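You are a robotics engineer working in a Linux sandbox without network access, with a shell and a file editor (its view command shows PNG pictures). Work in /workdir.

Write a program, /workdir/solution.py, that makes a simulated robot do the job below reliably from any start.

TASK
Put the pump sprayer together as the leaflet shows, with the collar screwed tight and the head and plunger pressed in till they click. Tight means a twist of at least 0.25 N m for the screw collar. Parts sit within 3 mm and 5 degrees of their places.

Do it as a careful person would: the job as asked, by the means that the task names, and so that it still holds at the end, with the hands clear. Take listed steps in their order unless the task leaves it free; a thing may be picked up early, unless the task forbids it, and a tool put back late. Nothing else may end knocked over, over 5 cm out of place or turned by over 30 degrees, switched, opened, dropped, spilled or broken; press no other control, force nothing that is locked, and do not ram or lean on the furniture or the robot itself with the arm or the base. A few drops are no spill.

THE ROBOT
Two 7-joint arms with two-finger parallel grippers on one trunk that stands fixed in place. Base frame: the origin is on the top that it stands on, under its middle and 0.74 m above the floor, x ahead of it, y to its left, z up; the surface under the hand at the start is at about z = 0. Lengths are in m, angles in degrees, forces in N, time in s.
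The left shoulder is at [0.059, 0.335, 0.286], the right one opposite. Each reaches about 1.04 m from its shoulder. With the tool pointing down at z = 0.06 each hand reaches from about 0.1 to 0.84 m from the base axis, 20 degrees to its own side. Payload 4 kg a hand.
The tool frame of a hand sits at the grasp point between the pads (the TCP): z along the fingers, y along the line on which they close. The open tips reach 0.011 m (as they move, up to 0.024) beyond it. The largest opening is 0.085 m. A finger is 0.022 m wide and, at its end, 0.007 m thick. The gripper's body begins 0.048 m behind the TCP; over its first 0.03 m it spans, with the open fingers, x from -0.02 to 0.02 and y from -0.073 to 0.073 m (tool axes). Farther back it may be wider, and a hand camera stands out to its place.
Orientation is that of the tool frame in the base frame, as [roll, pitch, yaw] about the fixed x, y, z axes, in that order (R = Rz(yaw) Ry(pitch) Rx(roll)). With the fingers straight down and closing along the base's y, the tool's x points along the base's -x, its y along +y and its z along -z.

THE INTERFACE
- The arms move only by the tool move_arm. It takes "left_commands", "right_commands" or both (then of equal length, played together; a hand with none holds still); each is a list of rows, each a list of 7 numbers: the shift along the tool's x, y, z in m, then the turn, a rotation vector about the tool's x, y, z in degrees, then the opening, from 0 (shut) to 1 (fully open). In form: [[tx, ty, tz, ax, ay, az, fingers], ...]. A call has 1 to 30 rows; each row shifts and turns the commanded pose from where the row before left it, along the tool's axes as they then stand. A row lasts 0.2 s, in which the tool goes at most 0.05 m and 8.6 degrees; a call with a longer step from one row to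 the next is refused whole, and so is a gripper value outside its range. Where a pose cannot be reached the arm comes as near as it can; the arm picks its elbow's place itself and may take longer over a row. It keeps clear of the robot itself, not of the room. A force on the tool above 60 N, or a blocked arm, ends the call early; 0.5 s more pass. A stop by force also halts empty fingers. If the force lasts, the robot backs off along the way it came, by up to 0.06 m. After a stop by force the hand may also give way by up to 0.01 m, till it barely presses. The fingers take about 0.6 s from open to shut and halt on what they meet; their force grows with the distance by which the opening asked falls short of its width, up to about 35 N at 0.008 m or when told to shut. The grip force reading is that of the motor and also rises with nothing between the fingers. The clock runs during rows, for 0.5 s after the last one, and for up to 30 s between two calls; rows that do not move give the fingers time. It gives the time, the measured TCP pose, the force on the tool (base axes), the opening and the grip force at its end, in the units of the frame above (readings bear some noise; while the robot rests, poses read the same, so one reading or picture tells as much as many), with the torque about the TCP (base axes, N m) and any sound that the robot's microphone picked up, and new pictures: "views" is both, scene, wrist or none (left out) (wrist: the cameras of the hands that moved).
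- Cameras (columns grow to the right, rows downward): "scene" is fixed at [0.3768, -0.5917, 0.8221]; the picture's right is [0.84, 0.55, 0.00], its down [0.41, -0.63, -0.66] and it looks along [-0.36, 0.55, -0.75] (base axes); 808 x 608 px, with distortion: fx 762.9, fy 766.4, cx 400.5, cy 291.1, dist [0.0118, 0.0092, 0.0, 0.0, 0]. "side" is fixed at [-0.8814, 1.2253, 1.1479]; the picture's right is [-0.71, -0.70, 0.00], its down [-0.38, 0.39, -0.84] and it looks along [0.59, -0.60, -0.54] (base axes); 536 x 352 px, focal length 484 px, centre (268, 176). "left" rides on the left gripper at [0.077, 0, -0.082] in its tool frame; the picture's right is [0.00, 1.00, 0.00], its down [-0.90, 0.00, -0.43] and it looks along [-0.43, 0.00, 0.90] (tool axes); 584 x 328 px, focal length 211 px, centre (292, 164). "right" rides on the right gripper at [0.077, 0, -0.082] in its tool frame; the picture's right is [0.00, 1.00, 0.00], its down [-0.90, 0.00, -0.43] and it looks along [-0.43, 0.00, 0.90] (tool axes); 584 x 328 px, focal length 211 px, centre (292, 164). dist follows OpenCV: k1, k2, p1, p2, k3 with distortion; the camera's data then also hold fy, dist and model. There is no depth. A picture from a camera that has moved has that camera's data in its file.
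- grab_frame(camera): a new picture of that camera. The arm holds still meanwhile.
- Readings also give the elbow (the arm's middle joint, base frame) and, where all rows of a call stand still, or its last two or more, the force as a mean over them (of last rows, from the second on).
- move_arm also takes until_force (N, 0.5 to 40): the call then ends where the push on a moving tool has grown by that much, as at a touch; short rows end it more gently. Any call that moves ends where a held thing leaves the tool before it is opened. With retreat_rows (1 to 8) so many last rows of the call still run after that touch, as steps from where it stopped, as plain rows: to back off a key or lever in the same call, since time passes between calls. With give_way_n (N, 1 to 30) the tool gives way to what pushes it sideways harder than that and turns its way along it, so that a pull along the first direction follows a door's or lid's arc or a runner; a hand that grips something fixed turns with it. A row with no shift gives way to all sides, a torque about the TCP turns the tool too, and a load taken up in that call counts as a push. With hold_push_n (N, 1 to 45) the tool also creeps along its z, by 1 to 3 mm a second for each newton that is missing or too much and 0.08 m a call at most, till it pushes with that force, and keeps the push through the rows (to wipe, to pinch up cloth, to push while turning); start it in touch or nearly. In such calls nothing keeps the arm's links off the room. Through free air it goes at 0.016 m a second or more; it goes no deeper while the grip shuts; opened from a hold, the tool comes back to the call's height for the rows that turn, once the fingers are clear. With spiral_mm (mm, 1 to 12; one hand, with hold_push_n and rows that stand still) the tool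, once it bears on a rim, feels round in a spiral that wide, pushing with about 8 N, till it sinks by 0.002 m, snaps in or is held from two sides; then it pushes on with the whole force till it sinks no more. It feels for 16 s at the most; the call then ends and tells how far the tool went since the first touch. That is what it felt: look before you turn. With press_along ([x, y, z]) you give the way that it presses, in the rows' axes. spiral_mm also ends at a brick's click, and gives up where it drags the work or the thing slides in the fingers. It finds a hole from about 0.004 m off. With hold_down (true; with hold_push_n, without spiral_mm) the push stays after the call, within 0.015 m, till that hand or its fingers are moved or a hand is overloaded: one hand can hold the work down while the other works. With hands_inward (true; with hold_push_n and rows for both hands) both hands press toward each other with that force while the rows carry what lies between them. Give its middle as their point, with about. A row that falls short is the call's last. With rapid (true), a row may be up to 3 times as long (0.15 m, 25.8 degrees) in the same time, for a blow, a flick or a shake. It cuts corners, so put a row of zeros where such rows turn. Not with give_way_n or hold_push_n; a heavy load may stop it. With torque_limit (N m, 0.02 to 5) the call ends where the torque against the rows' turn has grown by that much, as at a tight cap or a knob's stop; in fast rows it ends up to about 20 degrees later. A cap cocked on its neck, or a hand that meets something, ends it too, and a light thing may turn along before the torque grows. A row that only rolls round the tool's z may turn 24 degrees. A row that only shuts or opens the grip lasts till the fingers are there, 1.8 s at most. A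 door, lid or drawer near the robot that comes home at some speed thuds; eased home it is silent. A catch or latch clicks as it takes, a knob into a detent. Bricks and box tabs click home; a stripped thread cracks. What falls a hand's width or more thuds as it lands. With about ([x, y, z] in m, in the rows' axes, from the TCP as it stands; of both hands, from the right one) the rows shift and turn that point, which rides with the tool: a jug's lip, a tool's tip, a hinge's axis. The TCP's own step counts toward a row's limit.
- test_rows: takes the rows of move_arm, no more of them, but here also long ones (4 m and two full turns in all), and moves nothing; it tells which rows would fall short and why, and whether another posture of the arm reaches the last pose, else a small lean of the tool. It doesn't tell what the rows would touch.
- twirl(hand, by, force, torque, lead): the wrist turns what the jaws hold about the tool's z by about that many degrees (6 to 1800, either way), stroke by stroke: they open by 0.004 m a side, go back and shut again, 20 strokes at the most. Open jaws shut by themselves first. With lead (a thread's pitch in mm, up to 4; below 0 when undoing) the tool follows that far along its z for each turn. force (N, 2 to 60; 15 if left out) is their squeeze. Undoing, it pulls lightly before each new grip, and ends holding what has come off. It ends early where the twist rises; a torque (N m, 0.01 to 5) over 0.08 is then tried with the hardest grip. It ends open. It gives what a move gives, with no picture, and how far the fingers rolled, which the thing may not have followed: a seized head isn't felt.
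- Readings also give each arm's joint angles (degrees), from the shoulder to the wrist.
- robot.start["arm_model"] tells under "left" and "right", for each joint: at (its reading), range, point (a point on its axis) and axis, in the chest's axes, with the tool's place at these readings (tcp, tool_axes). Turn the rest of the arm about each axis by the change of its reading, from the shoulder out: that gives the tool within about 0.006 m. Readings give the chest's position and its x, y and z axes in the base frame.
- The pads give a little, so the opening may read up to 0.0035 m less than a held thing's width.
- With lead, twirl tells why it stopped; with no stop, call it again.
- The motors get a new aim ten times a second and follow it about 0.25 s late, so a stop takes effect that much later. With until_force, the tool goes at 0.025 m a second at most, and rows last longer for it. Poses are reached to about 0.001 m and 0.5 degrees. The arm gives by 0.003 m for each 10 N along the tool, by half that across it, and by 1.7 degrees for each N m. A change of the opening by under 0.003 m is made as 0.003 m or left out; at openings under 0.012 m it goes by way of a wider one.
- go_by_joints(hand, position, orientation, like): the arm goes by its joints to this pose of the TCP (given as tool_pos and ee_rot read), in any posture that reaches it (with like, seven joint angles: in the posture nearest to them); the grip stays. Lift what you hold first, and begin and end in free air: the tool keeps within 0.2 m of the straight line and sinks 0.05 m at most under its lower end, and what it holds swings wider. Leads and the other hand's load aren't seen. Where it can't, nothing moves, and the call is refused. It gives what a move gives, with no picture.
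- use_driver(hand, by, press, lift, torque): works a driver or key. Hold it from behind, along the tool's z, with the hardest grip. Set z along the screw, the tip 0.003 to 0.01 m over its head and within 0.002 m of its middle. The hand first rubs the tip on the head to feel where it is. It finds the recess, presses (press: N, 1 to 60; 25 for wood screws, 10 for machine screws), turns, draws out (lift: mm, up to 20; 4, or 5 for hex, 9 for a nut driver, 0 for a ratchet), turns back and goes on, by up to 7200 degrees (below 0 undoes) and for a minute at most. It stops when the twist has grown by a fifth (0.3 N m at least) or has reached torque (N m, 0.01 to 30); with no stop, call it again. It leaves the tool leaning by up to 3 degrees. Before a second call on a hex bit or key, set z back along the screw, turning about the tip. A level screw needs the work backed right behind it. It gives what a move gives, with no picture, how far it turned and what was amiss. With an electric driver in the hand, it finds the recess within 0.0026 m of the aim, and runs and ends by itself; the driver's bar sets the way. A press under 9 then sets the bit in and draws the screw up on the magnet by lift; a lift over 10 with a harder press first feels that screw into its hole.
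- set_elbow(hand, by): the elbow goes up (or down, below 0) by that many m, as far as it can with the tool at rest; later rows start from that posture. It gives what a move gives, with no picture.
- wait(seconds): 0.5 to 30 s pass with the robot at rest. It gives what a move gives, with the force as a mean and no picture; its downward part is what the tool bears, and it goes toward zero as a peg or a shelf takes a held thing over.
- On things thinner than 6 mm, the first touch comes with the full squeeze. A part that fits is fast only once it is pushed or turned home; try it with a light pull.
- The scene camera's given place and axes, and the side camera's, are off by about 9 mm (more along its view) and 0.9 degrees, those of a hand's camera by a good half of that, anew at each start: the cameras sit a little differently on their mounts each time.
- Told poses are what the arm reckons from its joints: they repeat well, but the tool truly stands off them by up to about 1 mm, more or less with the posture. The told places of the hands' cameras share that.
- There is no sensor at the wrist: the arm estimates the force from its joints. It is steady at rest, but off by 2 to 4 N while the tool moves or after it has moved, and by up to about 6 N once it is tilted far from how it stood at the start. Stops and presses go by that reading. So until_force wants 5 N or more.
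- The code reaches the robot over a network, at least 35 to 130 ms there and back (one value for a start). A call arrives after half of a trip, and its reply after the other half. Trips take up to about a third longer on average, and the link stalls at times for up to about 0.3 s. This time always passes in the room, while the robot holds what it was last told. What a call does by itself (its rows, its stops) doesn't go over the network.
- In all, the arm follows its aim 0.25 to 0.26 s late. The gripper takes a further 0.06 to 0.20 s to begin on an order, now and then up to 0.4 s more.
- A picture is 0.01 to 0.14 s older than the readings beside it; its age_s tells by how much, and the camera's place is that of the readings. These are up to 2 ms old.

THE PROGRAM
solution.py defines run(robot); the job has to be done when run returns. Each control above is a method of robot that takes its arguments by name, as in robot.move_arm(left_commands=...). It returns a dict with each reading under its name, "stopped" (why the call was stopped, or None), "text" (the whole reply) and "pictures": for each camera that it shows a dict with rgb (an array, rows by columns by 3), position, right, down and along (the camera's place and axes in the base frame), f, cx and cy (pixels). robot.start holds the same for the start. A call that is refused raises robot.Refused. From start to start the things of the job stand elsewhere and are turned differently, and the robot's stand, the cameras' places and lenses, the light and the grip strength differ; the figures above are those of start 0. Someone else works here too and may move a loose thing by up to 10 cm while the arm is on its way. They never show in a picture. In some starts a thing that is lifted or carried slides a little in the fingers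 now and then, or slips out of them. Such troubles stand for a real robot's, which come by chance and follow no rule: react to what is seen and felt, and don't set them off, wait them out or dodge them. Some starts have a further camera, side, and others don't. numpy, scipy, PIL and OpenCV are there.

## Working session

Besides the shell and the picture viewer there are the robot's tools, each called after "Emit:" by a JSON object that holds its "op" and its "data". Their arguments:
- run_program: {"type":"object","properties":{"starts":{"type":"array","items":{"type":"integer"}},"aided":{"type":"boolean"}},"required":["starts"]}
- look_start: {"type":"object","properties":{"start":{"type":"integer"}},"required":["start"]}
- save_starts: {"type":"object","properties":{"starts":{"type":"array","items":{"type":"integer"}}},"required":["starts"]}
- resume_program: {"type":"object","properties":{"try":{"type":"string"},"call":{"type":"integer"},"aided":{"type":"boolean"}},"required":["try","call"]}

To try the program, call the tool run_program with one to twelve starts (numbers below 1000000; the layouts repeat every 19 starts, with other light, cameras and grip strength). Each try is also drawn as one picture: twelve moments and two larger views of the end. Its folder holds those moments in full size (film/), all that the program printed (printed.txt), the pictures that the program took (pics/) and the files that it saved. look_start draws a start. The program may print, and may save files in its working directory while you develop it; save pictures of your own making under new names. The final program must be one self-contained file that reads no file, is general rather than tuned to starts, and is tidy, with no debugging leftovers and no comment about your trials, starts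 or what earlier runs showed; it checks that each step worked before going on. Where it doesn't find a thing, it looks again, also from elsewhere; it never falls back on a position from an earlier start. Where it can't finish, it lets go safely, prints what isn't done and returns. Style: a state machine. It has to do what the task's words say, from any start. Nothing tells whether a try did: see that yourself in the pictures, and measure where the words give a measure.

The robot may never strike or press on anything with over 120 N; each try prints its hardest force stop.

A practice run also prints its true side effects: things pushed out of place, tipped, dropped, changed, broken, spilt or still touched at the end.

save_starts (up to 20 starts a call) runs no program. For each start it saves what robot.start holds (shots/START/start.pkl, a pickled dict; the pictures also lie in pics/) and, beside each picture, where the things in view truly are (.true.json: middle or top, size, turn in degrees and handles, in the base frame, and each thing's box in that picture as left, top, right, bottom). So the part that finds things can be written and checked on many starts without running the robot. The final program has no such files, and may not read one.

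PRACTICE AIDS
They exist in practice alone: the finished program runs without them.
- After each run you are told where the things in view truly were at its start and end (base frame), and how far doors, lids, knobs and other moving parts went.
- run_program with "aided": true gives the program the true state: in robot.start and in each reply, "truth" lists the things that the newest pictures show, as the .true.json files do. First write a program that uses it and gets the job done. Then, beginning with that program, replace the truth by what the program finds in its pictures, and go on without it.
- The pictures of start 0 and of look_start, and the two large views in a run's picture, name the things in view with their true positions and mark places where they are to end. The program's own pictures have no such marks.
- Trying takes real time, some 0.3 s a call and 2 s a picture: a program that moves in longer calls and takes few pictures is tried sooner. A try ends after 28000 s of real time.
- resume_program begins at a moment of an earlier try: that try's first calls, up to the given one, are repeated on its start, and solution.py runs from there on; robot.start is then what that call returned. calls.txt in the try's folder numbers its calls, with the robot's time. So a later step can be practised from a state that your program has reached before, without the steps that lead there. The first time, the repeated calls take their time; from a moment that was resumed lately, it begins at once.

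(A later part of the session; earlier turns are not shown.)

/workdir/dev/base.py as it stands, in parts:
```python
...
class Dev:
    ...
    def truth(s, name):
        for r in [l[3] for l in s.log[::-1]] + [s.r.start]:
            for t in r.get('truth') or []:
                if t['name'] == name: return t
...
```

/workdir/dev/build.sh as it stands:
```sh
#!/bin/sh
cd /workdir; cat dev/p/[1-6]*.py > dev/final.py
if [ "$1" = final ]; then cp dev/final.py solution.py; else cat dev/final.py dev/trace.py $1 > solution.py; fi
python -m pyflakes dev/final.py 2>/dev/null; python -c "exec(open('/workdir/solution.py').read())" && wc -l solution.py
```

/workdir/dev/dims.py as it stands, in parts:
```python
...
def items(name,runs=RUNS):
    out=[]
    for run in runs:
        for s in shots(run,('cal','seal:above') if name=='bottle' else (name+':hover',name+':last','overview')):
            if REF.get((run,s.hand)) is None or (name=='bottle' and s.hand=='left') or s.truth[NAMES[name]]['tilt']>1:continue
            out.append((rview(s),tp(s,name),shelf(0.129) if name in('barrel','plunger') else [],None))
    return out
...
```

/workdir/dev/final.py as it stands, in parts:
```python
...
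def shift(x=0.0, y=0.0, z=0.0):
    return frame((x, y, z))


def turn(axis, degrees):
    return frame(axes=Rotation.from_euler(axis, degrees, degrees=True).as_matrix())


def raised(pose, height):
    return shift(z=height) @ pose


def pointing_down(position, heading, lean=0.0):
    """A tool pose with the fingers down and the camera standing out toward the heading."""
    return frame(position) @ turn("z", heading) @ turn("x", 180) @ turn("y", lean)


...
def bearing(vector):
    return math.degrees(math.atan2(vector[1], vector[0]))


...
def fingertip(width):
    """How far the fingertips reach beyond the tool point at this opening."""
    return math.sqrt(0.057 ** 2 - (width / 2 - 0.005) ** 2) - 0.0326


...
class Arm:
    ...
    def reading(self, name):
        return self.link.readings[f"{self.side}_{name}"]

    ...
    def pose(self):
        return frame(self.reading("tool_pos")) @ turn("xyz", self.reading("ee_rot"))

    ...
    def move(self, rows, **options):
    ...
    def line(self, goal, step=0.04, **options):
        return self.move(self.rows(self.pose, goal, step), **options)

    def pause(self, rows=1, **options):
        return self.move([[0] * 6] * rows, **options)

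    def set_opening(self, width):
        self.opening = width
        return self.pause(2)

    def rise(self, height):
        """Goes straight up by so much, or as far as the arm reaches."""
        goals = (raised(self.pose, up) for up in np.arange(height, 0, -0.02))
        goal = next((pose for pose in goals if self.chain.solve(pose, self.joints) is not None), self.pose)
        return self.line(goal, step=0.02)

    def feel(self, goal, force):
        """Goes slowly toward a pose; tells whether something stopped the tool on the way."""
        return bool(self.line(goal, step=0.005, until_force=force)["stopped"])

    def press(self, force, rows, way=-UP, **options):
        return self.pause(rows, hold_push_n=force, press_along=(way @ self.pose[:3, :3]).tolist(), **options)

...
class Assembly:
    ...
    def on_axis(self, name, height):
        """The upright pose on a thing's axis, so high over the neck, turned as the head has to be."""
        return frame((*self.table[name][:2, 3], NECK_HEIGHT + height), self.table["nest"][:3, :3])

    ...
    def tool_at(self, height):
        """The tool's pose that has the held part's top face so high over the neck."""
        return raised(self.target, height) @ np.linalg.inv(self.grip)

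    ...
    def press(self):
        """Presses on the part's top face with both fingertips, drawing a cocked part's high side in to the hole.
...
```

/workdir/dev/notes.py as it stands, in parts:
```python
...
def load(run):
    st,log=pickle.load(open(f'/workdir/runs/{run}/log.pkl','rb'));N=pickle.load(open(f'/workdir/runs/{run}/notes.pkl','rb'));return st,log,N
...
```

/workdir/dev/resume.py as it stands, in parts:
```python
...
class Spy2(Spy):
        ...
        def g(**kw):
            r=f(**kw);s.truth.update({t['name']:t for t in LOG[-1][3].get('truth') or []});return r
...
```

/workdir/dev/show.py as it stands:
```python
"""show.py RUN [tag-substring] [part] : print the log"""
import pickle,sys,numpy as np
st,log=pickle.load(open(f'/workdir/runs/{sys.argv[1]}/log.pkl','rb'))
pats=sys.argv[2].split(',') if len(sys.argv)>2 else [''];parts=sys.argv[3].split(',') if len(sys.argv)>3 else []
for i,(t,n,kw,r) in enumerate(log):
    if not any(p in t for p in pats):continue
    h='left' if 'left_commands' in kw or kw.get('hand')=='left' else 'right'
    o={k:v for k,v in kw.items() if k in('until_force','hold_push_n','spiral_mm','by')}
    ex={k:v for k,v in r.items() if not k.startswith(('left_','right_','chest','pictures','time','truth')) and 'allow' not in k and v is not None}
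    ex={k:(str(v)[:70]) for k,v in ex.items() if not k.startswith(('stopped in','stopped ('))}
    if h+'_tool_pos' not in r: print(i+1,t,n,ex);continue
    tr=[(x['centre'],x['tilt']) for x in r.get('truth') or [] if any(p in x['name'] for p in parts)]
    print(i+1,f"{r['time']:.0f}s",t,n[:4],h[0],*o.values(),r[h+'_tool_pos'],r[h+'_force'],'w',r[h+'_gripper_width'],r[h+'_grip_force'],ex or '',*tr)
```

View /workdir/v/a.png

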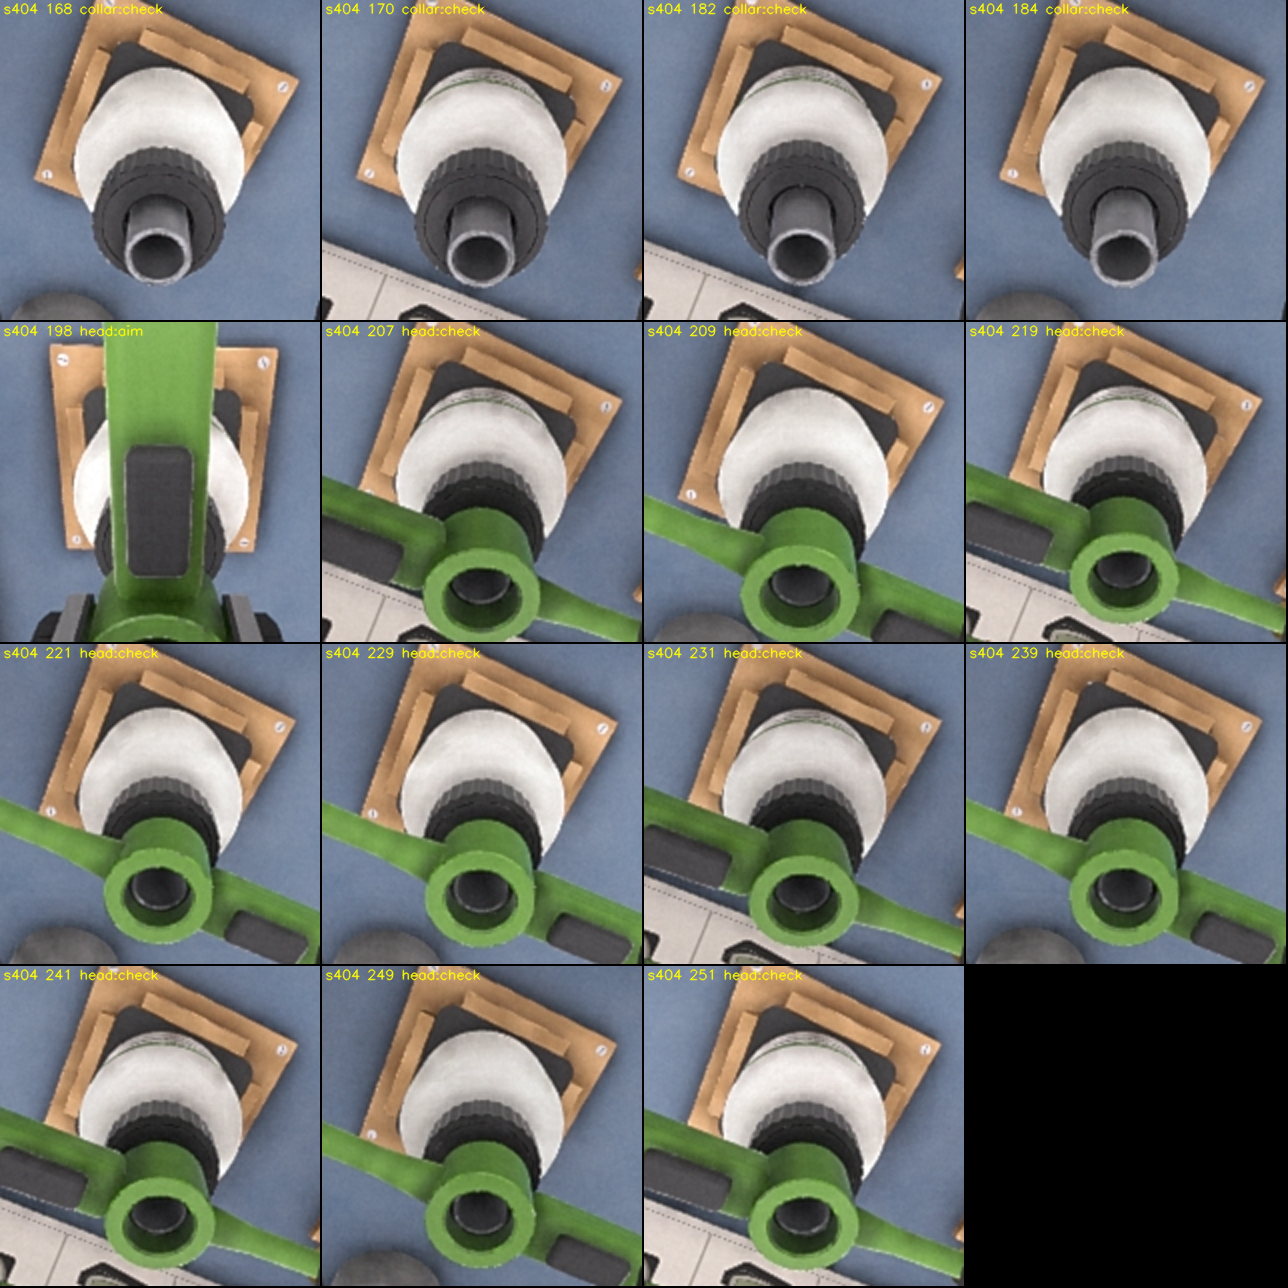

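```bash
cd /workdir; export OMP_NUM_THREADS=1; python dev/show.py 030_start304 head:aim,head:fit,head:press head; python dev/notes.py 030_start304 | tail -14; python dev/show.py 024_start200 head:fit,head:press head;  python dev/show.py 024_start203 head:fit,head:press head; python dev/show.py 030_start303 head:aim,head:fit head
```

```text
138 500s head:aim move l [0.1596, 0.049, 0.2155] [-0.6, -1.1, -0.7] w 0.0381 44.0  ([0.159, 0.051, 0.201], 0)
139 501s head:aim move l 7 [0.1603, 0.0485, 0.2085] [0.2, 0.3, 0.2] w 0.0381 43.1  ([0.16, 0.051, 0.194], 0)
140 501s head:aim move l [0.1603, 0.0485, 0.2085] [0.2, 0.3, 0.3] w 0.0381 43.0  ([0.16, 0.051, 0.194], 0)
141 504s head:fit move l 7 [0.1597, 0.0489, 0.1895] [-0.5, 0.5, -2.5] w 0.0381 43.9 {'stopped': 'stopped in row 6 (left hand): the force on the tool changed by as much'} ([0.159, 0.051, 0.175], 0)
142 506s head:fit move l 30.0 [0.1594, 0.0482, 0.1795] [-4.5, 4.2, 27.8] w 0.0381 43.9  ([0.159, 0.051, 0.167], 2)
143 509s head:fit move l 30.0 [0.1596, 0.0476, 0.1771] [-4.1, 4.7, 28.1] w 0.0381 43.3  ([0.159, 0.051, 0.166], 2)
144 511s head:fit move l 30.0 [0.1597, 0.0476, 0.1743] [-3.3, 3.1, 28.7] w 0.0381 43.3  ([0.159, 0.051, 0.166], 2)
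145 513s head:fit move l 30.0 [0.1598, 0.0471, 0.1727] [-3.7, 4.1, 27.6] w 0.0381 43.8  ([0.159, 0.051, 0.166], 2)
146 515s head:fit move l 30.0 [0.1595, 0.0466, 0.1708] [-4.3, 4.6, 27.8] w 0.0381 42.3  ([0.159, 0.051, 0.166], 2)
147 517s head:fit move l [0.1594, 0.0465, 0.1707] [-0.1, -0.4, -0.3] w 0.0604 0.1  ([0.159, 0.051, 0.166], 2)
148 518s head:fit move l [0.1601, 0.0493, 0.2186] [0.0, 1.5, -0.3] w 0.0604 0.1  ([0.159, 0.051, 0.166], 2)
154 540s head:press move l [0.1601, 0.05, 0.2172] [0.1, -0.8, 0.9] w 0.0 34.9  ([0.159, 0.051, 0.166], 2)
155 541s head:press move l [0.16, 0.0501, 0.2579] [-0.1, -0.7, -0.2] w 0.0 35.8  ([0.159, 0.051, 0.166], 2)
156 543s head:press go_b l [0.1598, 0.0302, 0.235] [0.7, -0.4, 1.1] w 0.0 34.9  ([0.159, 0.051, 0.166], 2)
157 545s head:press move l 6 [0.1596, 0.03, 0.2064] [-0.6, -1.6, 1.6] w 0.0 35.7 {'stopped': 'stopped in row 7 (left hand): the force on the tool changed by as much'} ([0.159, 0.051, 0.166], 2)
158 547s head:press move l 40.0 [0.1598, 0.0284, 0.1984] [-1.2, 3.1, 38.0] w 0.0 35.3  ([0.159, 0.05, 0.16], 2)
159 549s head:press move l 40.0 [0.1599, 0.0283, 0.198] [-1.1, 3.2, 39.5] w 0.0 35.0  ([0.159, 0.05, 0.159], 2)
160 550s head:press move l [0.1592, 0.0304, 0.222] [-0.7, -0.7, -1.1] w 0.0 35.4  ([0.159, 0.051, 0.159], 2)
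166 569s head:press move l [0.1601, 0.0499, 0.2254] [-0.1, -1.0, -0.7] w 0.0257 0.1  ([0.159, 0.051, 0.159], 2)
167 574s head:press go_b l [0.1601, 0.0491, 0.2277] [0.3, -0.5, -0.3] w 0.0257 0.0  ([0.159, 0.051, 0.159], 2)
168 576s head:press move l 6 [0.1597, 0.0488, 0.1991] [-0.8, -1.1, 1.7] w 0.0257 0.0 {'stopped': 'stopped in row 7 (left hand): the force on the tool changed by as much'} ([0.159, 0.051, 0.159], 2)
169 578s head:press move l 40.0 [0.1604, 0.0484, 0.1956] [-2.4, 8.9, 40.3] w 0.0231 5.1 {'heard': 'snap'} ([0.159, 0.05, 0.156], 0)
170 579s head:press move l [0.1595, 0.0489, 0.2196] [0.3, 0.2, 0.9] w 0.0252 0.1  ([0.159, 0.051, 0.156], 0)
148 518s cpu0 l head fit est [0.159 0.048 0.155] t1 
153 536s cpu2 l head check est [0.16  0.051 0.165] t2 err [ 0.5  0.1 -1.1] t2 0.81 
160 550s cpu0 l head press est [0.16  0.051 0.165] t2 
165 565s cpu2 l head check est [0.16  0.051 0.159] t0 err [ 0.7  0.1 -0.4] t2 0.8 
170 579s cpu0 l head press est [0.16  0.051 0.159] t0 
175 597s cpu2 l head check est [0.159 0.05  0.155] t0 err [ 0.  -0.5 -0.9] t0 0.77 
186 638s cpu2 r plunger approach est [0.18  0.26  0.099] t0 err [0.4 0.5 0. ] t0 0.72 
190 643s cpu0 r plunger take est [0.18  0.26  0.099] t0 
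191 648s cpu0 r plunger lift est [0.181 0.26  0.209] t0 err [ 0.9  0.4 -0.2] t0 
193 652s cpu1 r plunger carry est [0.159 0.049 0.257] t0 err [ 1.2  0.3 -0.7] t0 0.76 
196 655s cpu0 r plunger aim est [0.159 0.048 0.237] t0 err [ 0.   0.3 -0.1] t0 0.82 
200 666s cpu0 r plunger fit est [0.16  0.05  0.142] t0 
205 687s cpu1 r plunger check est [0.159 0.049 0.142] t0 err [-0.1  0.2  0. ] t0 1.03 
207 695s cpu0 r plunger finish est [0.159 0.049 0.142] t0 err [-0.1  0.2  0. ] t0 
182 772s head:fit move l [0.2108, -0.0019, 0.2153] [0.6, 0.8, 1.4] w 0.0379 44.8  ([0.211, 0.001, 0.2], 0)
183 774s head:fit move l 7 [0.2102, -0.0011, 0.2087] [2.1, 1.5, 0.7] w 0.0379 44.9  ([0.21, 0.001, 0.193], 0)
184 775s head:fit move l 7 [0.21, -0.0017, 0.1917] [0.7, -0.2, 1.0] w 0.0379 44.7 {'stopped': 'stopped in row 5 (left hand): the force on the tool changed by as much'} ([0.21, 0.001, 0.177], 0)
185 777s head:fit move l 30.0 [0.2099, -0.0019, 0.1839] [-2.2, 4.9, 28.7] w 0.0379 45.1  ([0.21, 0.0, 0.169], 1)
186 780s head:fit move l 30.0 [0.21, -0.002, 0.1837] [-2.4, 5.7, 30.2] w 0.0379 44.7  ([0.21, 0.0, 0.168], 1)
187 782s head:fit move l [0.21, -0.0019, 0.1838] [1.9, 0.5, 1.7] w 0.0607 0.1  ([0.21, 0.0, 0.169], 1)
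188 783s head:fit move l [0.2101, -0.0013, 0.2312] [1.1, 0.7, 0.6] w 0.0607 0.2  ([0.21, 0.0, 0.169], 1)
194 805s head:press move l [0.21, -0.0005, 0.2283] [0.9, 0.4, 1.4] w 0.0247 0.1  ([0.21, 0.0, 0.169], 1)
195 811s head:press go_b l [0.2105, -0.0015, 0.2364] [0.3, 0.9, 1.8] w 0.0247 0.0  ([0.21, 0.0, 0.169], 1)
196 813s head:press move l 6 [0.2097, -0.0013, 0.2082] [0.6, 1.0, 2.0] w 0.0247 0.0 {'stopped': 'stopped in row 7 (left hand): the force on the tool changed by as much'} ([0.21, 0.0, 0.169], 1)
197 816s head:press move l 40.0 [0.2099, -0.0016, 0.2063] [-2.8, 10.3, 40.5] w 0.0235 6.0  ([0.211, 0.0, 0.167], 2)
198 818s head:press move l 40.0 [0.2099, -0.0016, 0.2061] [-2.8, 10.3, 39.8] w 0.0235 6.0  ([0.211, 0.0, 0.167], 2)
199 819s head:press move l [0.2097, -0.0019, 0.2122] [1.0, 1.3, 1.4] w 0.0252 0.0 {'stopped': 'stopped in row 2 (left hand): the held thing left the tool; the comman'} ([0.211, 0.001, 0.167], 2)
205 840s head:press move l [0.2095, -0.0003, 0.2278] [1.0, 0.5, 1.7] w 0.0257 0.0  ([0.211, 0.001, 0.167], 2)
206 847s head:press go_b l [0.2106, -0.0013, 0.2362] [1.0, 1.1, 1.1] w 0.0257 0.1  ([0.211, 0.001, 0.167], 2)
207 849s head:press move l 6 [0.2107, -0.0016, 0.207] [-0.1, 1.5, 2.2] w 0.0257 0.1 {'stopped': 'stopped in row 8 (left hand): the force on the tool changed by as much'} ([0.211, 0.001, 0.167], 2)
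208 851s head:press move l 40.0 [0.2118, -0.0022, 0.2006] [-2.0, 7.2, 34.2] w 0.0233 4.3  ([0.211, 0.0, 0.161], 1)
209 854s head:press move l 40.0 [0.2119, -0.0024, 0.1958] [-2.4, 5.6, 40.2] w 0.0228 4.3 {'heard': 'snap'} ([0.21, 0.0, 0.156], 1)
210 854s head:press move l [0.2105, -0.0003, 0.2043] [0.1, 1.2, 0.1] w 0.0247 0.1 {'stopped': 'stopped in row 3 (left hand): the held thing left the tool; the comman'} ([0.21, 0.001, 0.156], 1)
186 659s head:fit move l [0.2103, -0.0013, 0.218] [-0.9, 0.7, -1.3] w 0.0381 35.7  ([0.21, 0.001, 0.202], 0)
187 660s head:fit move l 7 [0.2117, -0.002, 0.2101] [-0.4, -0.1, -0.8] w 0.0381 35.7  ([0.211, 0.001, 0.194], 0)
188 662s head:fit move l 7 [0.2111, -0.0018, 0.1728] [0.4, 1.0, -0.4] w 0.0381 35.7 {'stopped': 'stopped in row 8 (left hand): the force on the tool changed by as much'} ([0.211, 0.001, 0.156], 0)
189 665s head:fit move l 30.0 [0.2115, -0.0032, 0.1638] [-2.4, 5.2, 27.4] w 0.0381 36.3  ([0.211, 0.001, 0.156], 0)
190 667s head:fit move l 30.0 [0.2116, -0.0033, 0.1638] [-2.5, 5.8, 29.5] w 0.0381 35.3  ([0.211, 0.001, 0.156], 0)
191 669s head:fit move l [0.2108, -0.0032, 0.164] [0.4, 1.6, -1.3] w 0.0597 0.0 {'heard': 'snap'} ([0.21, 0.001, 0.157], 0)
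192 670s head:fit move l [0.2108, -0.0019, 0.2102] [-0.9, -0.1, -0.3] w 0.0597 0.0  ([0.21, 0.001, 0.157], 0)
222 780s head:aim move l [0.2111, 0.0009, 0.2154] [-0.6, -1.0, 1.4] w 0.038 37.6  ([0.211, 0.003, 0.2], 0)
223 781s head:aim move l 7 [0.2106, -0.0005, 0.2079] [-1.2, -1.4, 1.1] w 0.038 37.4  ([0.211, 0.002, 0.192], 0)
224 782s head:aim move l [0.2106, -0.0004, 0.2082] [-1.1, -1.3, 1.3] w 0.038 38.1  ([0.211, 0.002, 0.193], 0)
225 784s head:fit move l 7 [0.2109, -0.0004, 0.1905] [-1.0, -0.5, -2.0] w 0.038 37.4 {'stopped': 'stopped in row 6 (left hand): the force on the tool changed by as much'} ([0.211, 0.002, 0.175], 0)
226 786s head:fit move l 30.0 [0.2108, -0.001, 0.1692] [-3.6, 2.4, 23.0] w 0.038 38.0 {'heard': 'snap'} ([0.211, 0.002, 0.157], 2)
227 788s head:fit move l [0.2107, -0.001, 0.1692] [-1.0, -2.0, 0.6] w 0.0596 0.1  ([0.211, 0.002, 0.157], 2)
228 789s head:fit move l [0.2116, -0.0008, 0.2188] [-0.8, -1.2, 1.2] w 0.0596 0.0  ([0.211, 0.002, 0.157], 2)
```

```bash
cd /workdir; export OMP_NUM_THREADS=1; cat > /tmp/sc.py <<'E'
import glob,pickle,numpy as np,re
out=[]
for f in sorted(glob.glob('/workdir/runs/0*/log.pkl')):
    try: st,log=pickle.load(open(f,'rb'))
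    except Exception: continue
    if not log or len(log[0])!=4: continue
    idx=[i for i,(t,n,kw,r) in enumerate(log) if t=='head:fit']
    if not idx:continue
    tr={}
    for i,(t,n,kw,r) in enumerate(log):
        for x in r.get('truth') or []: tr[x['name']]=x
        if t=='head:fit' and r.get('stopped'):break
    if 'pump barrel' not in tr: continue
    b,hd=tr['pump barrel'],tr['sprayer head']
    if not out: print(b,hd)
    seq=[]
    for t,n,kw,r in log[i:]:
        if t!='head:fit':break
        x=[x for x in r.get('truth') or [] if 'head' in x['name']]
        seq.append('%s%s'%(round(x[0]['centre'][2]*1e3) if x else '?','!'*bool(r.get('heard'))))
    yaw=[v for k,v in b.items() if 'turn' in k or 'yaw' in k][0]
    out.append((yaw,f.split('/')[3],' '.join(seq[:-1]),(np.array(hd['centre'])-b['centre'])[:2].round(3)*1e3,b['tilt'],hd['tilt'],round(b['centre'][2]*1e3)))
for o in sorted(out,key=lambda o:o[0]): print(*o)
E
python /tmp/sc.py
```

```text
{'name': 'pump barrel', 'centre': [0.211, 0.0, 0.095], 'size': [0.04, 0.04, 0.156], 'yaw': -92.0, 'tilt': 0, 'foot_top_z': [0.017, 0.173]} {'name': 'sprayer head', 'centre': [0.211, 0.002, 0.171], 'size': [0.188, 0.038, 0.031], 'yaw': -90.0, 'tilt': 0, 'foot_top_z': [0.155, 0.187]}
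-176.0 012_start11  [ 26. -10.] 84 32 15
-101.0 012_start6 175 [1. 2.] 0 0 100
-101.0 016_start17 174 [0. 2.] 0 0 96
-101.0 016_start27 175 [1. 2.] 0 0 98
-101.0 019_start115 175 157! 157 [0. 2.] 0 0 99
-101.0 030_start308 174 156! 156 [0. 3.] 0 1 96
-100.0 016_start16 174 [0. 1.] 0 0 100
-100.0 018_start108 174 156! 157 [0. 2.] 0 0 97
-100.0 018_start109 175 156! 156 [1. 2.] 0 0 96
-100.0 019_start116 174 156! 157 [0. 2.] 0 0 98
-100.0 019_start49 175 156! 157 [1. 2.] 0 1 99
-100.0 021_start139 174 156! 156 [1. 2.] 0 0 99
-100.0 030_start309 175 156! 156 [0. 2.] 0 1 99
-99.0 012_start3 175 [1. 2.] 0 0 100
-99.0 012_start7 174 167 167 166 [0. 2.] 0 2 97
-99.0 017_start103 174 157! 157 [1. 2.] 0 0 97
-99.0 018_start100 175 156! 156 [0. 2.] 0 0 98
-99.0 018_start102 174 157! 157 [0. 3.] 0 0 98
-99.0 018_start110 174 156! 156 [0. 2.] 0 1 97
-99.0 018_start111 175 157! 157 [1. 2.] 0 0 98
-99.0 018_start112 174 156! 156 [1. 2.] 0 0 100
-99.0 019_start113 174 156! 156 [0. 2.] 0 0 100
-99.0 019_start26 174 157! 157 [1. 2.] 0 0 98
-99.0 020_start122 174 156! 156 [0. 2.] 0 0 99
-99.0 020_start128 175 156! 157 [0. 2.] 0 0 99
-99.0 020_start129 174 157! 157 [0. 2.] 0 0 99
-99.0 020_start130 176 156! 156 [1. 2.] 0 0 95
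-99.0 021_start138 175 156! 156 [1. 2.] 0 0 97
-99.0 021_start142 174 156! 157 [0. 2.] 0 0 98
-99.0 030_start301 174 156! 157 [1. 2.] 0 0 99
-99.0 030_start307 174 156! 157 [0. 2.] 0 0 99
-99.0 030_start310 174 156! 157 [0. 2.] 0 0 99
-98.0 012_start1 175 [0. 2.] 0 0 97
-98.0 012_start9 177 [0. 2.] 0 0 95
-98.0 016_start18 175 [0. 2.] 0 0 96
-98.0 018_start101 168 156! 156 [0. 2.] 0 0 95
-98.0 018_start104 175 157! 157 [0. 2.] 0 0 99
-98.0 018_start106 175 156! 156 [0. 1.] 0 0 95
-98.0 019_start30 175 156! 157 [0. 2.] 0 0 99
-98.0 020_start119 174 157! 157 [1. 2.] 0 0 99
-98.0 020_start127 174 156! 157 [0. 2.] 0 0 100
-98.0 025_start201 176 156! 156 [0. 2.] 0 0 95
-98.0 030_start302 175 156! 156 [0. 2.] 0 0 98
-98.0 030_start306 174 157! 157 [0. 2.] 0 0 99
-98.0 030_start311 174 156! 156 [0. 2.] 0 0 98
-97.0 020_start121 175 156! 156 [0. 2.] 0 0 100
-97.0 020_start123 176 156! 156 [0. 2.] 0 0 95
-97.0 020_start124 175 157! 157 [0. 2.] 0 0 97
-97.0 021_start134 176 157! 157 [0. 2.] 0 0 98
-97.0 021_start141 175 156! 156 [0. 2.] 0 0 99
-96.0 012_start13 175 [0. 2.] 0 0 99
-96.0 012_start8 171 156 156 156 [0. 1.] 0 0 93
-95.0 016_start24 174 [0. 1.] 0 0 96
-95.0 018_start105 175 156! 156 [0. 2.] 0 0 98
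-95.0 019_start111 174 157! 157 [0. 2.] 0 0 96
-94.0 020_start125 175 156! 157 [0. 2.] 0 0 100
-94.0 021_start131 174 156! 156 [0. 2.] 0 1 99
-93.0 012_start2 174 [0. 3.] 0 0 100
-93.0 018_start107 174 157! 157 [0. 2.] 0 2 98
-93.0 019_start118 174 157! 157 [0. 2.] 0 0 100
-93.0 021_start132 174 156! 156 [0. 2.] 0 0 98
-93.0 021_start136 175 156! 156 [0. 2.] 0 0 96
-93.0 027_start208 175 156! 156 [0. 2.] 0 1 98
-93.0 029_start208 176 172 171 171 171 172 [0. 3.] 0 7 95
-92.0 011_start11 171 156 156 156 [0. 2.] 0 0 95
-92.0 012_start12 175 [0. 2.] 0 0 99
-92.0 016_start33 175 [0. 2.] 0 2 99
-92.0 019_start106 175 156! 156 [1. 2.] 0 0 100
-92.0 019_start15 168 156! 156 [0. 2.] 0 0 95
-92.0 020_start120 174 157! 157 [0. 2.] 0 0 99
-92.0 020_start126 175 157! 157 [0. 2.] 0 1 100
-92.0 025_start202 174 156! 156 [0. 2.] 0 0 99
-92.0 025_start208 175 167 164 164 164 [0. 2.] 0 3 100
-92.0 028_start208 174 156! 156 [0. 2.] 0 0 98
-91.0 016_start49 175 [0. 2.] 0 0 97
-91.0 021_start137 174 157! 157 [0. 2.] 0 0 96
-90.0 019_start117 175 157! 157 [0. 2.] 0 0 99
-90.0 030_start300 174 156! 157 [1. 2.] 0 0 99
-87.0 021_start140 174 156! 157 [0. 2.] 0 1 99
-85.0 012_start4 175 [0. 2.] 0 0 99
-80.0 016_start19 174 [0. 2.] 0 0 97
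-79.0 025_start209 175 156! 156 [0. 2.] 0 0 96
-78.0 021_start133 175 157! 157 [0. 2.] 0 0 98
-77.0 017_start102 174 156! 157 [0. 2.] 0 0 99
-76.0 011_start3 164 156 156 156 [0. 1.] 1 0 91
-69.0 019_start114 175 167 166 166 166 166 [0. 2.] 0 0 99
-69.0 030_start304 175 167 166 166 166 166 166 [-1.  2.] 0 0 96
39.0 024_start203 156 156 156 157! [0. 2.] 0 0 95
101.0 030_start303 175 157! 157 [0. 2.] 0 0 100
124.0 024_start200 177 169 168 169 [-1.  2.] 0 0 95
```

```bash
cd /workdir; cat dev/resume.py; cat dev/calls.py; sed -n 190,200p runs/032_start404/calls.txt | cut -c1-200; export OMP_NUM_THREADS=1; python dev/show.py 019_start114 head:fit,head:press head,barrel,bottle | cut -c1-330; cat /tmp/near1.txt | grep '<<<'; grep -c . /tmp/near1.txt
```

```text
"""resume.py RUN CALL SCRIPT : solution.py that rebuilds the machine as it was after that call and runs go(A, spy)"""
exec(open('/workdir/dev/notes.py').read().split("if __name__")[0])
import base64,subprocess
run,call=sys.argv[1],int(sys.argv[2]);st,log,N=load(run)
n=[x for x in N if x['i']<=call][-1]
L=lambda v:None if v is None else np.asarray(v).tolist()
S=dict(model=st['arm_model'],table={k:L(v) for k,v in n['table'].items()},stores={k:L(v) for k,v in N[1]['table'].items()},necks={N[0]['arm']:L(N[0]['table']['bottle']),N[1]['arm']:L(N[1]['table']['bottle'])},
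  arm=n['arm'],part=n['part'],grip=L(n['grip']),taken=L(n['taken']),mounts={k:L(v) for k,v in N[1]['mounts'].items()},gains={k:L(v) for k,v in N[1]['gains'].items()})
open('/tmp/x.py','w').write('\nS='+repr(S)+'''
class Spy2(Spy):
    def __getattr__(s,n):
        f=Spy.__getattr__(s,n)
        def g(**kw):
            r=f(**kw);s.truth.update({t['name']:t for t in LOG[-1][3].get('truth') or []});return r
        return g
def run(robot):
    spy=Spy2(robot);spy.truth={};spy.start={**robot.start,'arm_model':S['model']};A=Assembly(spy);M=lambda v:None if v is None else np.array(v)
    A.table=Table({k:M(v) for k,v in S['table'].items()});A.stores={p:M(S['stores'][p.name]) for p in STEPS}
    A.arm=A.arms[S['arm']=='right'];A.done=[p.name for p in STEPS].index(S['part']);A.grip=M(S['grip']);A.taken=M(S['taken']);A.handle=A.part.handle
    A.fast={p for p in STEPS[2:A.done]}
    for a in A.arms:
        c=Camera.__new__(Camera);c.mount=c.told_mount=M(S['mounts'][a.side]);c.gains=M(S['gains'][a.side]);a.camera=c;A.necks[a]=M(S['necks'][a.side])
        a.opening=0.0 if a is A.arm and A.grip is not None else a.width
    def say(label,*names):
        print(label,A.arm.reading('tool_pos'),A.arm.reading('force'),*[(t['centre'],t['tilt']) for n in names for k,t in spy.truth.items() if n in k],A.link.sounds or '')
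    try: go(A,spy,say)
    finally:
        pickle.dump((pack(spy.start),LOG),open('log.pkl','wb'));pickle.dump(NOTES,open('notes.pkl','wb'))
'''+open(sys.argv[3]).read())
subprocess.run(['/workdir/dev/build.sh','/tmp/x.py'])
exec(open('/workdir/dev/notes.py').read().split("if __name__")[0])
st,log,N=load(sys.argv[1]);a,b=int(sys.argv[2]),int(sys.argv[3])
for i in range(a,b):
    t,n,kw,r=log[i]
    side='left' if 'left_commands' in kw or kw.get('hand')=='left' else 'right'
    if 'refused' in r: print(i+1,t,n,r);continue
    tr=[(x['name'][:8],x['centre'],x['tilt']) for x in r.get('truth') or [] if len(sys.argv)>4 and sys.argv[4] in x['name']]
    print(i+1,t,n,{k:v for k,v in kw.items() if 'comm' not in k and k not in('like','orientation','position','press_along')},r.get('time'),r.get(side+'_tool_pos'),r.get(side+'_force'),r.get(side+'_wrist_torque'),(r.get('stopped') or '')[:50],r.get('heard') or '',tr)
190 698.7 s move_arm
191 700.8 s move_arm
192 703.4 s move_arm
193 706.1 s go_by_joints
194 707.0 s move_arm
195 707.8 s move_arm
196 709.7 s move_arm
197 710.6 s move_arm
198 711.4 s move_arm
199 714.0 s move_arm
200 716.1 s move_arm
138 492s head:fit move l [0.1607, 0.05, 0.2151] [-0.4, -0.5, 0.8] w 0.038 30.3  ([0.161, 0.049, 0.095], 0) ([0.161, 0.052, 0.2], 0) ([0.16, 0.05, 0.069], 0)
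139 493s head:fit move l 7 [0.1614, 0.0486, 0.207] [0.3, -0.2, 0.4] w 0.038 30.8  ([0.161, 0.049, 0.095], 0) ([0.161, 0.051, 0.192], 0) ([0.16, 0.05, 0.069], 0)
140 495s head:fit move l 7 [0.1606, 0.0487, 0.1906] [0.5, 1.8, 0.4] w 0.038 30.4 {'stopped': 'stopped in row 6 (left hand): the force on the tool changed by as much'} ([0.161, 0.049, 0.099], 0) ([0.161, 0.051, 0.175], 0) ([0.16, 0.05, 0.073], 0)
141 497s head:fit move l 30.0 [0.161, 0.0475, 0.1781] [-3.9, 4.1, 24.1] w 0.038 30.7  ([0.161, 0.049, 0.095], 0) ([0.161, 0.051, 0.167], 2) ([0.16, 0.05, 0.069], 0)
142 499s head:fit move l 30.0 [0.1611, 0.0466, 0.1694] [-5.4, 2.4, 28.1] w 0.038 29.9  ([0.161, 0.049, 0.095], 0) ([0.161, 0.051, 0.166], 2) ([0.16, 0.05, 0.069], 0)
143 502s head:fit move l 30.0 [0.1611, 0.0465, 0.1682] [-5.3, 2.6, 29.6] w 0.038 29.5  ([0.161, 0.049, 0.095], 0) ([0.161, 0.051, 0.166], 2) ([0.16, 0.05, 0.069], 0)
144 504s head:fit move l 30.0 [0.1611, 0.0464, 0.1681] [-5.3, 2.6, 29.3] w 0.038 29.7  ([0.161, 0.048, 0.095], 0) ([0.161, 0.051, 0.166], 2) ([0.16, 0.05, 0.069], 0)
145 506s head:fit move l [0.161, 0.0465, 0.1681] [0.5, 0.0, 0.6] w 0.0604 0.1  ([0.161, 0.048, 0.095], 0) ([0.161, 0.051, 0.166], 2) ([0.16, 0.05, 0.069], 0)
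146 507s head:fit move l [0.1613, 0.0487, 0.2159] [-1.1, -0.2, 0.2] w 0.0604 0.1  ([0.161, 0.048, 0.095], 0) ([0.161, 0.051, 0.166], 2) ([0.16, 0.05, 0.069], 0)
152 528s head:press move l [0.1605, 0.0498, 0.2169] [-0.5, -1.2, 0.5] w 0.0248 0.1  ([0.161, 0.048, 0.095], 0) ([0.161, 0.051, 0.166], 2) ([0.16, 0.05, 0.069], 0)
153 529s head:press move l [0.1606, 0.05, 0.2582] [-0.6, -1.5, -0.5] w 0.0248 0.1  ([0.161, 0.048, 0.095], 0) ([0.161, 0.051, 0.166], 2) ([0.16, 0.05, 0.069], 0)
154 536s head:press go_b l [0.1614, 0.0494, 0.234] [-0.1, -0.3, -0.1] w 0.0248 0.0  ([0.161, 0.048, 0.095], 0) ([0.161, 0.051, 0.166], 2) ([0.16, 0.05, 0.069], 0)
155 538s head:press move l 6 [0.1616, 0.0492, 0.2054] [-1.3, 0.5, 1.2] w 0.0244 0.1 {'stopped': 'stopped in row 7 (left hand): the force on the tool changed by as much'} ([0.161, 0.048, 0.095], 0) ([0.161, 0.051, 0.166], 2) ([0.16, 0.05, 0.069], 0)
156 540s head:press move l 40.0 [0.1619, 0.0483, 0.1955] [-1.6, 9.7, 41.8] w 0.0231 3.0 {'heard': 'snap'} ([0.161, 0.048, 0.095], 0) ([0.161, 0.05, 0.156], 0) ([0.161, 0.049, 0.069], 0)
157 541s head:press move l [0.1613, 0.0488, 0.2027] [-1.4, -0.7, -0.6] w 0.0251 0.1 {'stopped': 'stopped in row 2 (left hand): the held thing left the tool; the comman'} ([0.161, 0.049, 0.095], 0) ([0.161, 0.051, 0.156], 0) ([0.16, 0.05, 0.069], 0)
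23.201 barrel t83 7s -> 0.22 e158 t83  <<<
('023_start203', 'barrel', 18) none <<<
30.305 head t106 39s -> 0.48 e5 t174  <<<
36
```

```bash
cd /workdir; cat > /tmp/g.py <<'E'
def go(A,spy,say):
    arm,part=A.arm,A.part
    def tell(l):
        print(l,arm.reading('tool_pos'),arm.reading('ee_rot'),arm.reading('force'),arm.reading('wrist_torque'),*[(t['centre'][2],t['yaw'],t['tilt']) for n in('head','barrel','collar','bottle') for k,t in spy.truth.items() if n in k],A.link.sounds or '')
    arm.pause();tell('start')
    arm.feel(raised(arm.pose,-0.045),7);tell('felt')
    arm.press(30,6);tell('push')
    for d in (10,10,10,-10,-10,-10,-10,-10,-10,10,10,10):
        arm.move([[0,0,0,0,0,d/2]]*2,hold_push_n=25);tell('tw%d'%d)
E
python dev/resume.py 032_start404 198 /tmp/g.py
```

```text
1787 solution.py
```

Emit:
{"op": "resume_program", "data": {"try": "032_start404", "call": 198, "aided": true}}

```text
start 404: the program ran to its end; ended at 727 s after 15 calls; force stops 0; side effects: pump collar is still touched; pump head is still touched; picture: runs/033_start404/film.png
truly, at the start (base frame, m): neck seal middle [0.032, 0.084, 0.006], turned -73.0 degrees; pump barrel middle [0.23, 0.27, 0.092], turned -90.0 degrees; screw collar middle [0.072, -0.177, 0.011], turned -78.0 degrees; sprayer head middle [0.25, -0.248, 0.025], turned -90.0 degrees; pump plunger middle [0.23, 0.21, 0.099], turned -90.0 degrees; sprayer leaflet middle [0.443, 0.076, 0.133], turned -91.0 degrees; sprayer bottle middle [0.21, 0.0, 0.069], turned -90.0 degrees
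truly, at the end (base frame, m): pump barrel middle [0.21, 0.0, 0.095], turned 62.0 degrees; screw collar middle [0.21, 0.0, 0.13], turned -68.0 degrees; sprayer head middle [0.21, 0.002, 0.168], turned -89.0 degrees; pump plunger middle [0.23, 0.21, 0.099], turned -90.0 degrees; sprayer bottle middle [0.21, 0.0, 0.069], turned -91.0 degrees; sprayer leaflet middle [0.444, 0.076, 0.133], turned -91.0 degrees
start [0.21, -0.0002, 0.2092] [-179.7, -0.5, -89.4] [-0.1, -0.7, -1.4] [0.16, -0.08, 0.13] (0.194, -90.0, 0) (0.095, 63.0, 0) (0.13, -66.0, 0) (0.069, -89.0, 0) 
felt [0.2105, -0.0009, 0.1913] [-179.7, -0.5, -89.4] [0.8, 1.1, -3.5] [-0.08, -0.02, -0.04] (0.176, -90.0, 1) (0.095, 62.0, 0) (0.13, -67.0, 0) (0.07, -90.0, 0) 
push [0.2106, -0.0015, 0.182] [-179.7, -1.0, -89.2] [0.3, 5.0, 26.0] [0.23, 0.24, -0.04] (0.169, -90.0, 1) (0.095, 62.0, 0) (0.13, -67.0, 0) (0.069, -90.0, 0) 
tw10 [0.2106, -0.0022, 0.1788] [-179.8, -1.2, -99.0] [1.2, 2.0, 15.0] [0.16, 0.14, 0.1] (0.169, -90.0, 1) (0.095, 62.0, 0) (0.13, -67.0, 0) (0.069, -90.0, 0) 
tw10 [0.2099, -0.0028, 0.1741] [-179.8, -0.8, -109.7] [-0.1, 0.3, 16.2] [0.18, 0.29, -0.06] (0.169, -90.0, 1) (0.095, 62.0, 0) (0.13, -67.0, 0) (0.069, -90.0, 0) 
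tw10 [0.2096, -0.0029, 0.1729] [-179.6, -1.1, -117.8] [-3.9, 3.8, 21.1] [-0.16, 0.14, 0.8] (0.169, -94.0, 1) (0.095, 62.0, 0) (0.13, -68.0, 0) (0.069, -90.0, 0) 
tw-10 [0.2092, -0.0025, 0.1716] [-179.2, -1.0, -110.9] [-2.6, 4.2, 22.0] [0.2, -0.13, -0.73] (0.168, -91.0, 2) (0.095, 63.0, 0) (0.13, -66.0, 0) (0.069, -89.0, 0) 
tw-10 [0.2099, -0.0024, 0.1686] [-179.4, -1.0, -100.7] [0.6, 2.5, 18.0] [-0.04, 0.05, -0.68] (0.168, -90.0, 2) (0.095, 63.0, 0) (0.13, -66.0, 0) (0.069, -89.0, 0) 
tw-10 [0.2105, -0.0031, 0.1655] [-179.8, -1.0, -90.2] [0.0, 3.9, 19.7] [-0.27, 0.05, -0.48] (0.168, -89.0, 2) (0.095, 64.0, 0) (0.13, -66.0, 0) (0.069, -89.0, 0) 
tw-10 [0.2109, -0.0034, 0.1638] [-179.9, -0.7, -80.6] [2.2, 2.7, 20.4] [-0.05, 0.28, -0.49] (0.168, -89.0, 2) (0.095, 64.0, 0) (0.13, -65.0, 0) (0.069, -89.0, 0) 
tw-10 [0.2117, -0.0038, 0.164] [-180.0, -0.9, -69.8] [1.4, 2.9, 24.3] [0.07, 0.21, -0.11] (0.168, -89.0, 2) (0.095, 64.0, 0) (0.13, -65.0, 0) (0.069, -89.0, 0) 
tw-10 [0.2123, -0.0034, 0.1638] [179.9, -0.9, -61.4] [3.1, 0.7, 25.3] [0.46, -0.08, -0.85] (0.168, -84.0, 2) (0.095, 65.0, 0) (0.13, -65.0, 0) (0.069, -89.0, 0) 
tw10 [0.2115, -0.0033, 0.164] [179.7, -1.0, -67.4] [-0.8, 4.6, 25.4] [-0.09, 0.13, 1.03] (0.168, -87.0, 2) (0.095, 63.0, 0) (0.13, -66.0, 0) (0.069, -91.0, 0) 
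tw10 [0.2105, -0.0011, 0.1637] [179.7, -1.0, -77.3] [-1.7, 4.8, 26.1] [0.4, 0.05, 0.91] (0.168, -89.0, 3) (0.095, 62.0, 0) (0.13, -67.0, 0) (0.069, -91.0, 0) 
tw10 [0.2104, -0.0003, 0.1637] [179.9, -0.7, -87.8] [-0.7, 9.3, 22.0] [-0.17, 0.27, 0.71] (0.168, -89.0, 3) (0.095, 62.0, 0) (0.13, -68.0, 0) (0.069, -91.0, 0)
```

```bash
cd /workdir; cat > /tmp/mk.sh <<'E'
cat > /tmp/g.py <<EE
def go(A,spy,say):
    arm,part=A.arm,A.part
    def tell(l):
        print(l,arm.reading('tool_pos'),arm.reading('force'),*[(t['centre'][2],t['yaw'],t['tilt']) for n in('head','barrel') for k,t in spy.truth.items() if n in k],A.link.sounds or '')
    A.target=A.on_axis('barrel',0)@turn('z',$1)
    arm.line(A.tool_at(part.gates[0]+0.008),step=0.005);arm.feel(A.tool_at(part.gates[0]+0.004),7)
    arm.feel(A.tool_at(0.04),7);tell('felt')
    for f in (10,15,20,25,30):
        arm.press(f,5);tell(f)
        if A.link.sounds:break
EE
cd /workdir; python dev/resume.py 032_start404 198 /tmp/g.py
E
sh /tmp/mk.sh -27
```

```text
1788 solution.py
```

Emit:
{"op": "resume_program", "data": {"try": "032_start404", "call": 198, "aided": true}}

```text
start 404: the program ran to its end; ended at 720 s after 6 calls; force stops 0; side effects: pump head is still touched; picture: runs/034_start404/film.png
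truly, at the start (base frame, m): neck seal middle [0.032, 0.084, 0.006], turned -73.0 degrees; pump barrel middle [0.23, 0.27, 0.092], turned -90.0 degrees; screw collar middle [0.072, -0.177, 0.011], turned -78.0 degrees; sprayer head middle [0.25, -0.248, 0.025], turned -90.0 degrees; pump plunger middle [0.23, 0.21, 0.099], turned -90.0 degrees; sprayer leaflet middle [0.443, 0.076, 0.133], turned -91.0 degrees; sprayer bottle middle [0.21, 0.0, 0.069], turned -90.0 degrees
truly, at the end (base frame, m): pump barrel middle [0.21, 0.0, 0.095], turned 62.0 degrees; screw collar middle [0.21, 0.0, 0.13], turned -67.0 degrees; sprayer head middle [0.211, 0.002, 0.158], turned -117.0 degrees; pump plunger middle [0.23, 0.21, 0.099], turned -90.0 degrees; sprayer bottle middle [0.21, 0.0, 0.069], turned -90.0 degrees; sprayer leaflet middle [0.444, 0.076, 0.133], turned -91.0 degrees
felt [0.2098, -0.0008, 0.1901] [2.1, 0.5, -2.5] (0.175, -117.0, 1) (0.099, 63.0, 0) 
10 [0.2099, -0.0007, 0.1834] [-0.1, 1.9, 8.8] (0.168, -117.0, 1) (0.095, 63.0, 0) 
15 [0.2098, -0.0004, 0.1821] [-1.0, 3.3, 15.0] (0.167, -117.0, 2) (0.095, 63.0, 0) 
20 [0.2097, -0.0009, 0.1728] [0.1, 1.5, 11.7] (0.158, -117.0, 2) (0.095, 62.0, 0) ['snap']
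```

```bash
sh /tmp/mk.sh 33
```

```text
1788 solution.py
```

Emit:
{"op": "resume_program", "data": {"try": "032_start404", "call": 198, "aided": true}}

```text
start 404: the program ran to its end; ended at 723 s after 8 calls; force stops 0; side effects: pump head is still touched; picture: runs/035_start404/film.png
truly, at the start (base frame, m): neck seal middle [0.032, 0.084, 0.006], turned -73.0 degrees; pump barrel middle [0.23, 0.27, 0.092], turned -90.0 degrees; screw collar middle [0.072, -0.177, 0.011], turned -78.0 degrees; sprayer head middle [0.25, -0.248, 0.025], turned -90.0 degrees; pump plunger middle [0.23, 0.21, 0.099], turned -90.0 degrees; sprayer leaflet middle [0.443, 0.076, 0.133], turned -91.0 degrees; sprayer bottle middle [0.21, 0.0, 0.069], turned -90.0 degrees
truly, at the end (base frame, m): pump barrel middle [0.21, 0.0, 0.095], turned 62.0 degrees; screw collar middle [0.21, 0.0, 0.13], turned -67.0 degrees; sprayer head middle [0.209, 0.001, 0.169], turned -57.0 degrees; pump plunger middle [0.23, 0.21, 0.099], turned -90.0 degrees; sprayer bottle middle [0.21, 0.0, 0.069], turned -90.0 degrees; sprayer leaflet middle [0.444, 0.076, 0.133], turned -91.0 degrees
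felt [0.2097, -0.0008, 0.1917] [1.3, 1.1, -1.8] (0.177, -57.0, 0) (0.095, 63.0, 0) 
10 [0.2103, -0.001, 0.1903] [-1.0, 2.9, 9.4] (0.175, -57.0, 1) (0.095, 63.0, 0) 
15 [0.2103, -0.0009, 0.1847] [-1.2, 1.4, 10.2] (0.17, -57.0, 1) (0.095, 62.0, 0) 
20 [0.2103, -0.0013, 0.1847] [-1.4, 5.1, 19.0] (0.169, -57.0, 1) (0.095, 62.0, 0) 
25 [0.2104, -0.0013, 0.1844] [-2.7, 4.4, 23.2] (0.169, -57.0, 1) (0.095, 62.0, 0) 
30 [0.2108, -0.0021, 0.1797] [-1.1, 5.4, 25.2] (0.169, -57.0, 1) (0.095, 62.0, 0)
```

```bash
sh /tmp/mk.sh 18
```

```text
1788 solution.py
```

Emit:
{"op": "resume_program", "data": {"try": "032_start404", "call": 198, "aided": true}}

```text
start 404: the program ran to its end; ended at 717 s after 4 calls; force stops 0; side effects: pump head is still touched; picture: runs/036_start404/film.png
truly, at the start (base frame, m): neck seal middle [0.032, 0.084, 0.006], turned -73.0 degrees; pump barrel middle [0.23, 0.27, 0.092], turned -90.0 degrees; screw collar middle [0.072, -0.177, 0.011], turned -78.0 degrees; sprayer head middle [0.25, -0.248, 0.025], turned -90.0 degrees; pump plunger middle [0.23, 0.21, 0.099], turned -90.0 degrees; sprayer leaflet middle [0.443, 0.076, 0.133], turned -91.0 degrees; sprayer bottle middle [0.21, 0.0, 0.069], turned -90.0 degrees
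truly, at the end (base frame, m): pump barrel middle [0.21, 0.0, 0.095], turned 62.0 degrees; screw collar middle [0.21, 0.0, 0.13], turned -67.0 degrees; sprayer head middle [0.208, 0.001, 0.157], turned -72.0 degrees; pump plunger middle [0.23, 0.21, 0.099], turned -90.0 degrees; sprayer bottle middle [0.21, 0.0, 0.069], turned -90.0 degrees; sprayer leaflet middle [0.444, 0.076, 0.133], turned -91.0 degrees
felt [0.209, -0.0009, 0.1717] [-0.4, -2.1, 4.5] (0.157, -72.0, 1) (0.095, 62.0, 0) ['snap']
10 [0.2091, -0.001, 0.1716] [-0.6, -0.6, 9.2] (0.157, -72.0, 1) (0.095, 62.0, 0) ['snap']
```

```bash
sh /tmp/mk.sh 0
```

```text
1788 solution.py
```

Emit:
{"op": "resume_program", "data": {"try": "032_start404", "call": 198, "aided": true}}

```text
start 404: the program ran to its end; ended at 722 s after 8 calls; force stops 0; side effects: pump head is still touched; picture: runs/037_start404/film.png
truly, at the start (base frame, m): neck seal middle [0.032, 0.084, 0.006], turned -73.0 degrees; pump barrel middle [0.23, 0.27, 0.092], turned -90.0 degrees; screw collar middle [0.072, -0.177, 0.011], turned -78.0 degrees; sprayer head middle [0.25, -0.248, 0.025], turned -90.0 degrees; pump plunger middle [0.23, 0.21, 0.099], turned -90.0 degrees; sprayer leaflet middle [0.443, 0.076, 0.133], turned -91.0 degrees; sprayer bottle middle [0.21, 0.0, 0.069], turned -90.0 degrees
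truly, at the end (base frame, m): pump barrel middle [0.21, -0.001, 0.095], turned 62.0 degrees; screw collar middle [0.21, -0.001, 0.13], turned -67.0 degrees; sprayer head middle [0.21, 0.001, 0.169], turned -90.0 degrees; pump plunger middle [0.23, 0.21, 0.099], turned -90.0 degrees; sprayer bottle middle [0.21, -0.001, 0.069], turned -90.0 degrees; sprayer leaflet middle [0.444, 0.076, 0.133], turned -91.0 degrees
felt [0.2101, -0.0008, 0.1912] [1.1, -0.4, -1.3] (0.176, -90.0, 0) (0.095, 62.0, 0) 
10 [0.2098, -0.0008, 0.1904] [1.1, 1.0, 8.4] (0.175, -90.0, 1) (0.095, 62.0, 0) 
15 [0.2101, -0.0009, 0.1869] [0.6, -0.4, 9.2] (0.172, -90.0, 0) (0.095, 62.0, 0) 
20 [0.2102, -0.0011, 0.1846] [-0.8, 3.3, 19.3] (0.169, -90.0, 1) (0.095, 62.0, 0) 
25 [0.2102, -0.0013, 0.1843] [-1.7, 4.8, 23.7] (0.169, -90.0, 1) (0.095, 62.0, 0) 
30 [0.2103, -0.0016, 0.1808] [-1.4, 5.6, 26.6] (0.169, -90.0, 1) (0.095, 62.0, 0)
```

```bash
cd /workdir; cat > /tmp/mk.sh <<'E'
cat > /tmp/g.py <<EE
def go(A,spy,say):
    arm,part=A.arm,A.part
    def tell(l):
        print(l,arm.reading('tool_pos'),arm.reading('force'),*[(t['centre'][2],t['tilt']) for n in('head',) for k,t in spy.truth.items() if n in k],A.link.sounds or '')
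    A.target=A.on_axis('barrel',0)@turn('z',$1)
    arm.line(A.tool_at(part.gates[0]+0.008),step=0.005);arm.feel(A.tool_at(part.gates[0]+0.004),7)
    arm.feel(A.tool_at(0.04),7)
    arm.press(22,6);tell('in')
    top=arm.pose@A.grip
    A.grip=None;arm.set_opening(0.06);arm.rise(0.05)
    width=0.025;arm.set_opening(width)
    touch=pointing_down((*A.target[:2,3],top[2,3]),bearing(arm.pose[:3,0]))@shift(z=-fingertip(width))
    arm.line(raised(touch,0.012));arm.feel(raised(touch,-0.01),6);tell('touch')
    $2
EE
cd /workdir; python dev/resume.py 032_start404 198 /tmp/g.py
E
sh /tmp/mk.sh 0 "for f in (35,45,45,45):
        arm.press(f,8);tell(f)
        if A.link.sounds:return
    for i in range(6):
        arm.move([[0,0,0.001,0,0,0],[0]*6]);tell('pos')
        if A.link.sounds or arm.reading('force')[2]>55:return"
```

```text
1797 solution.py
```

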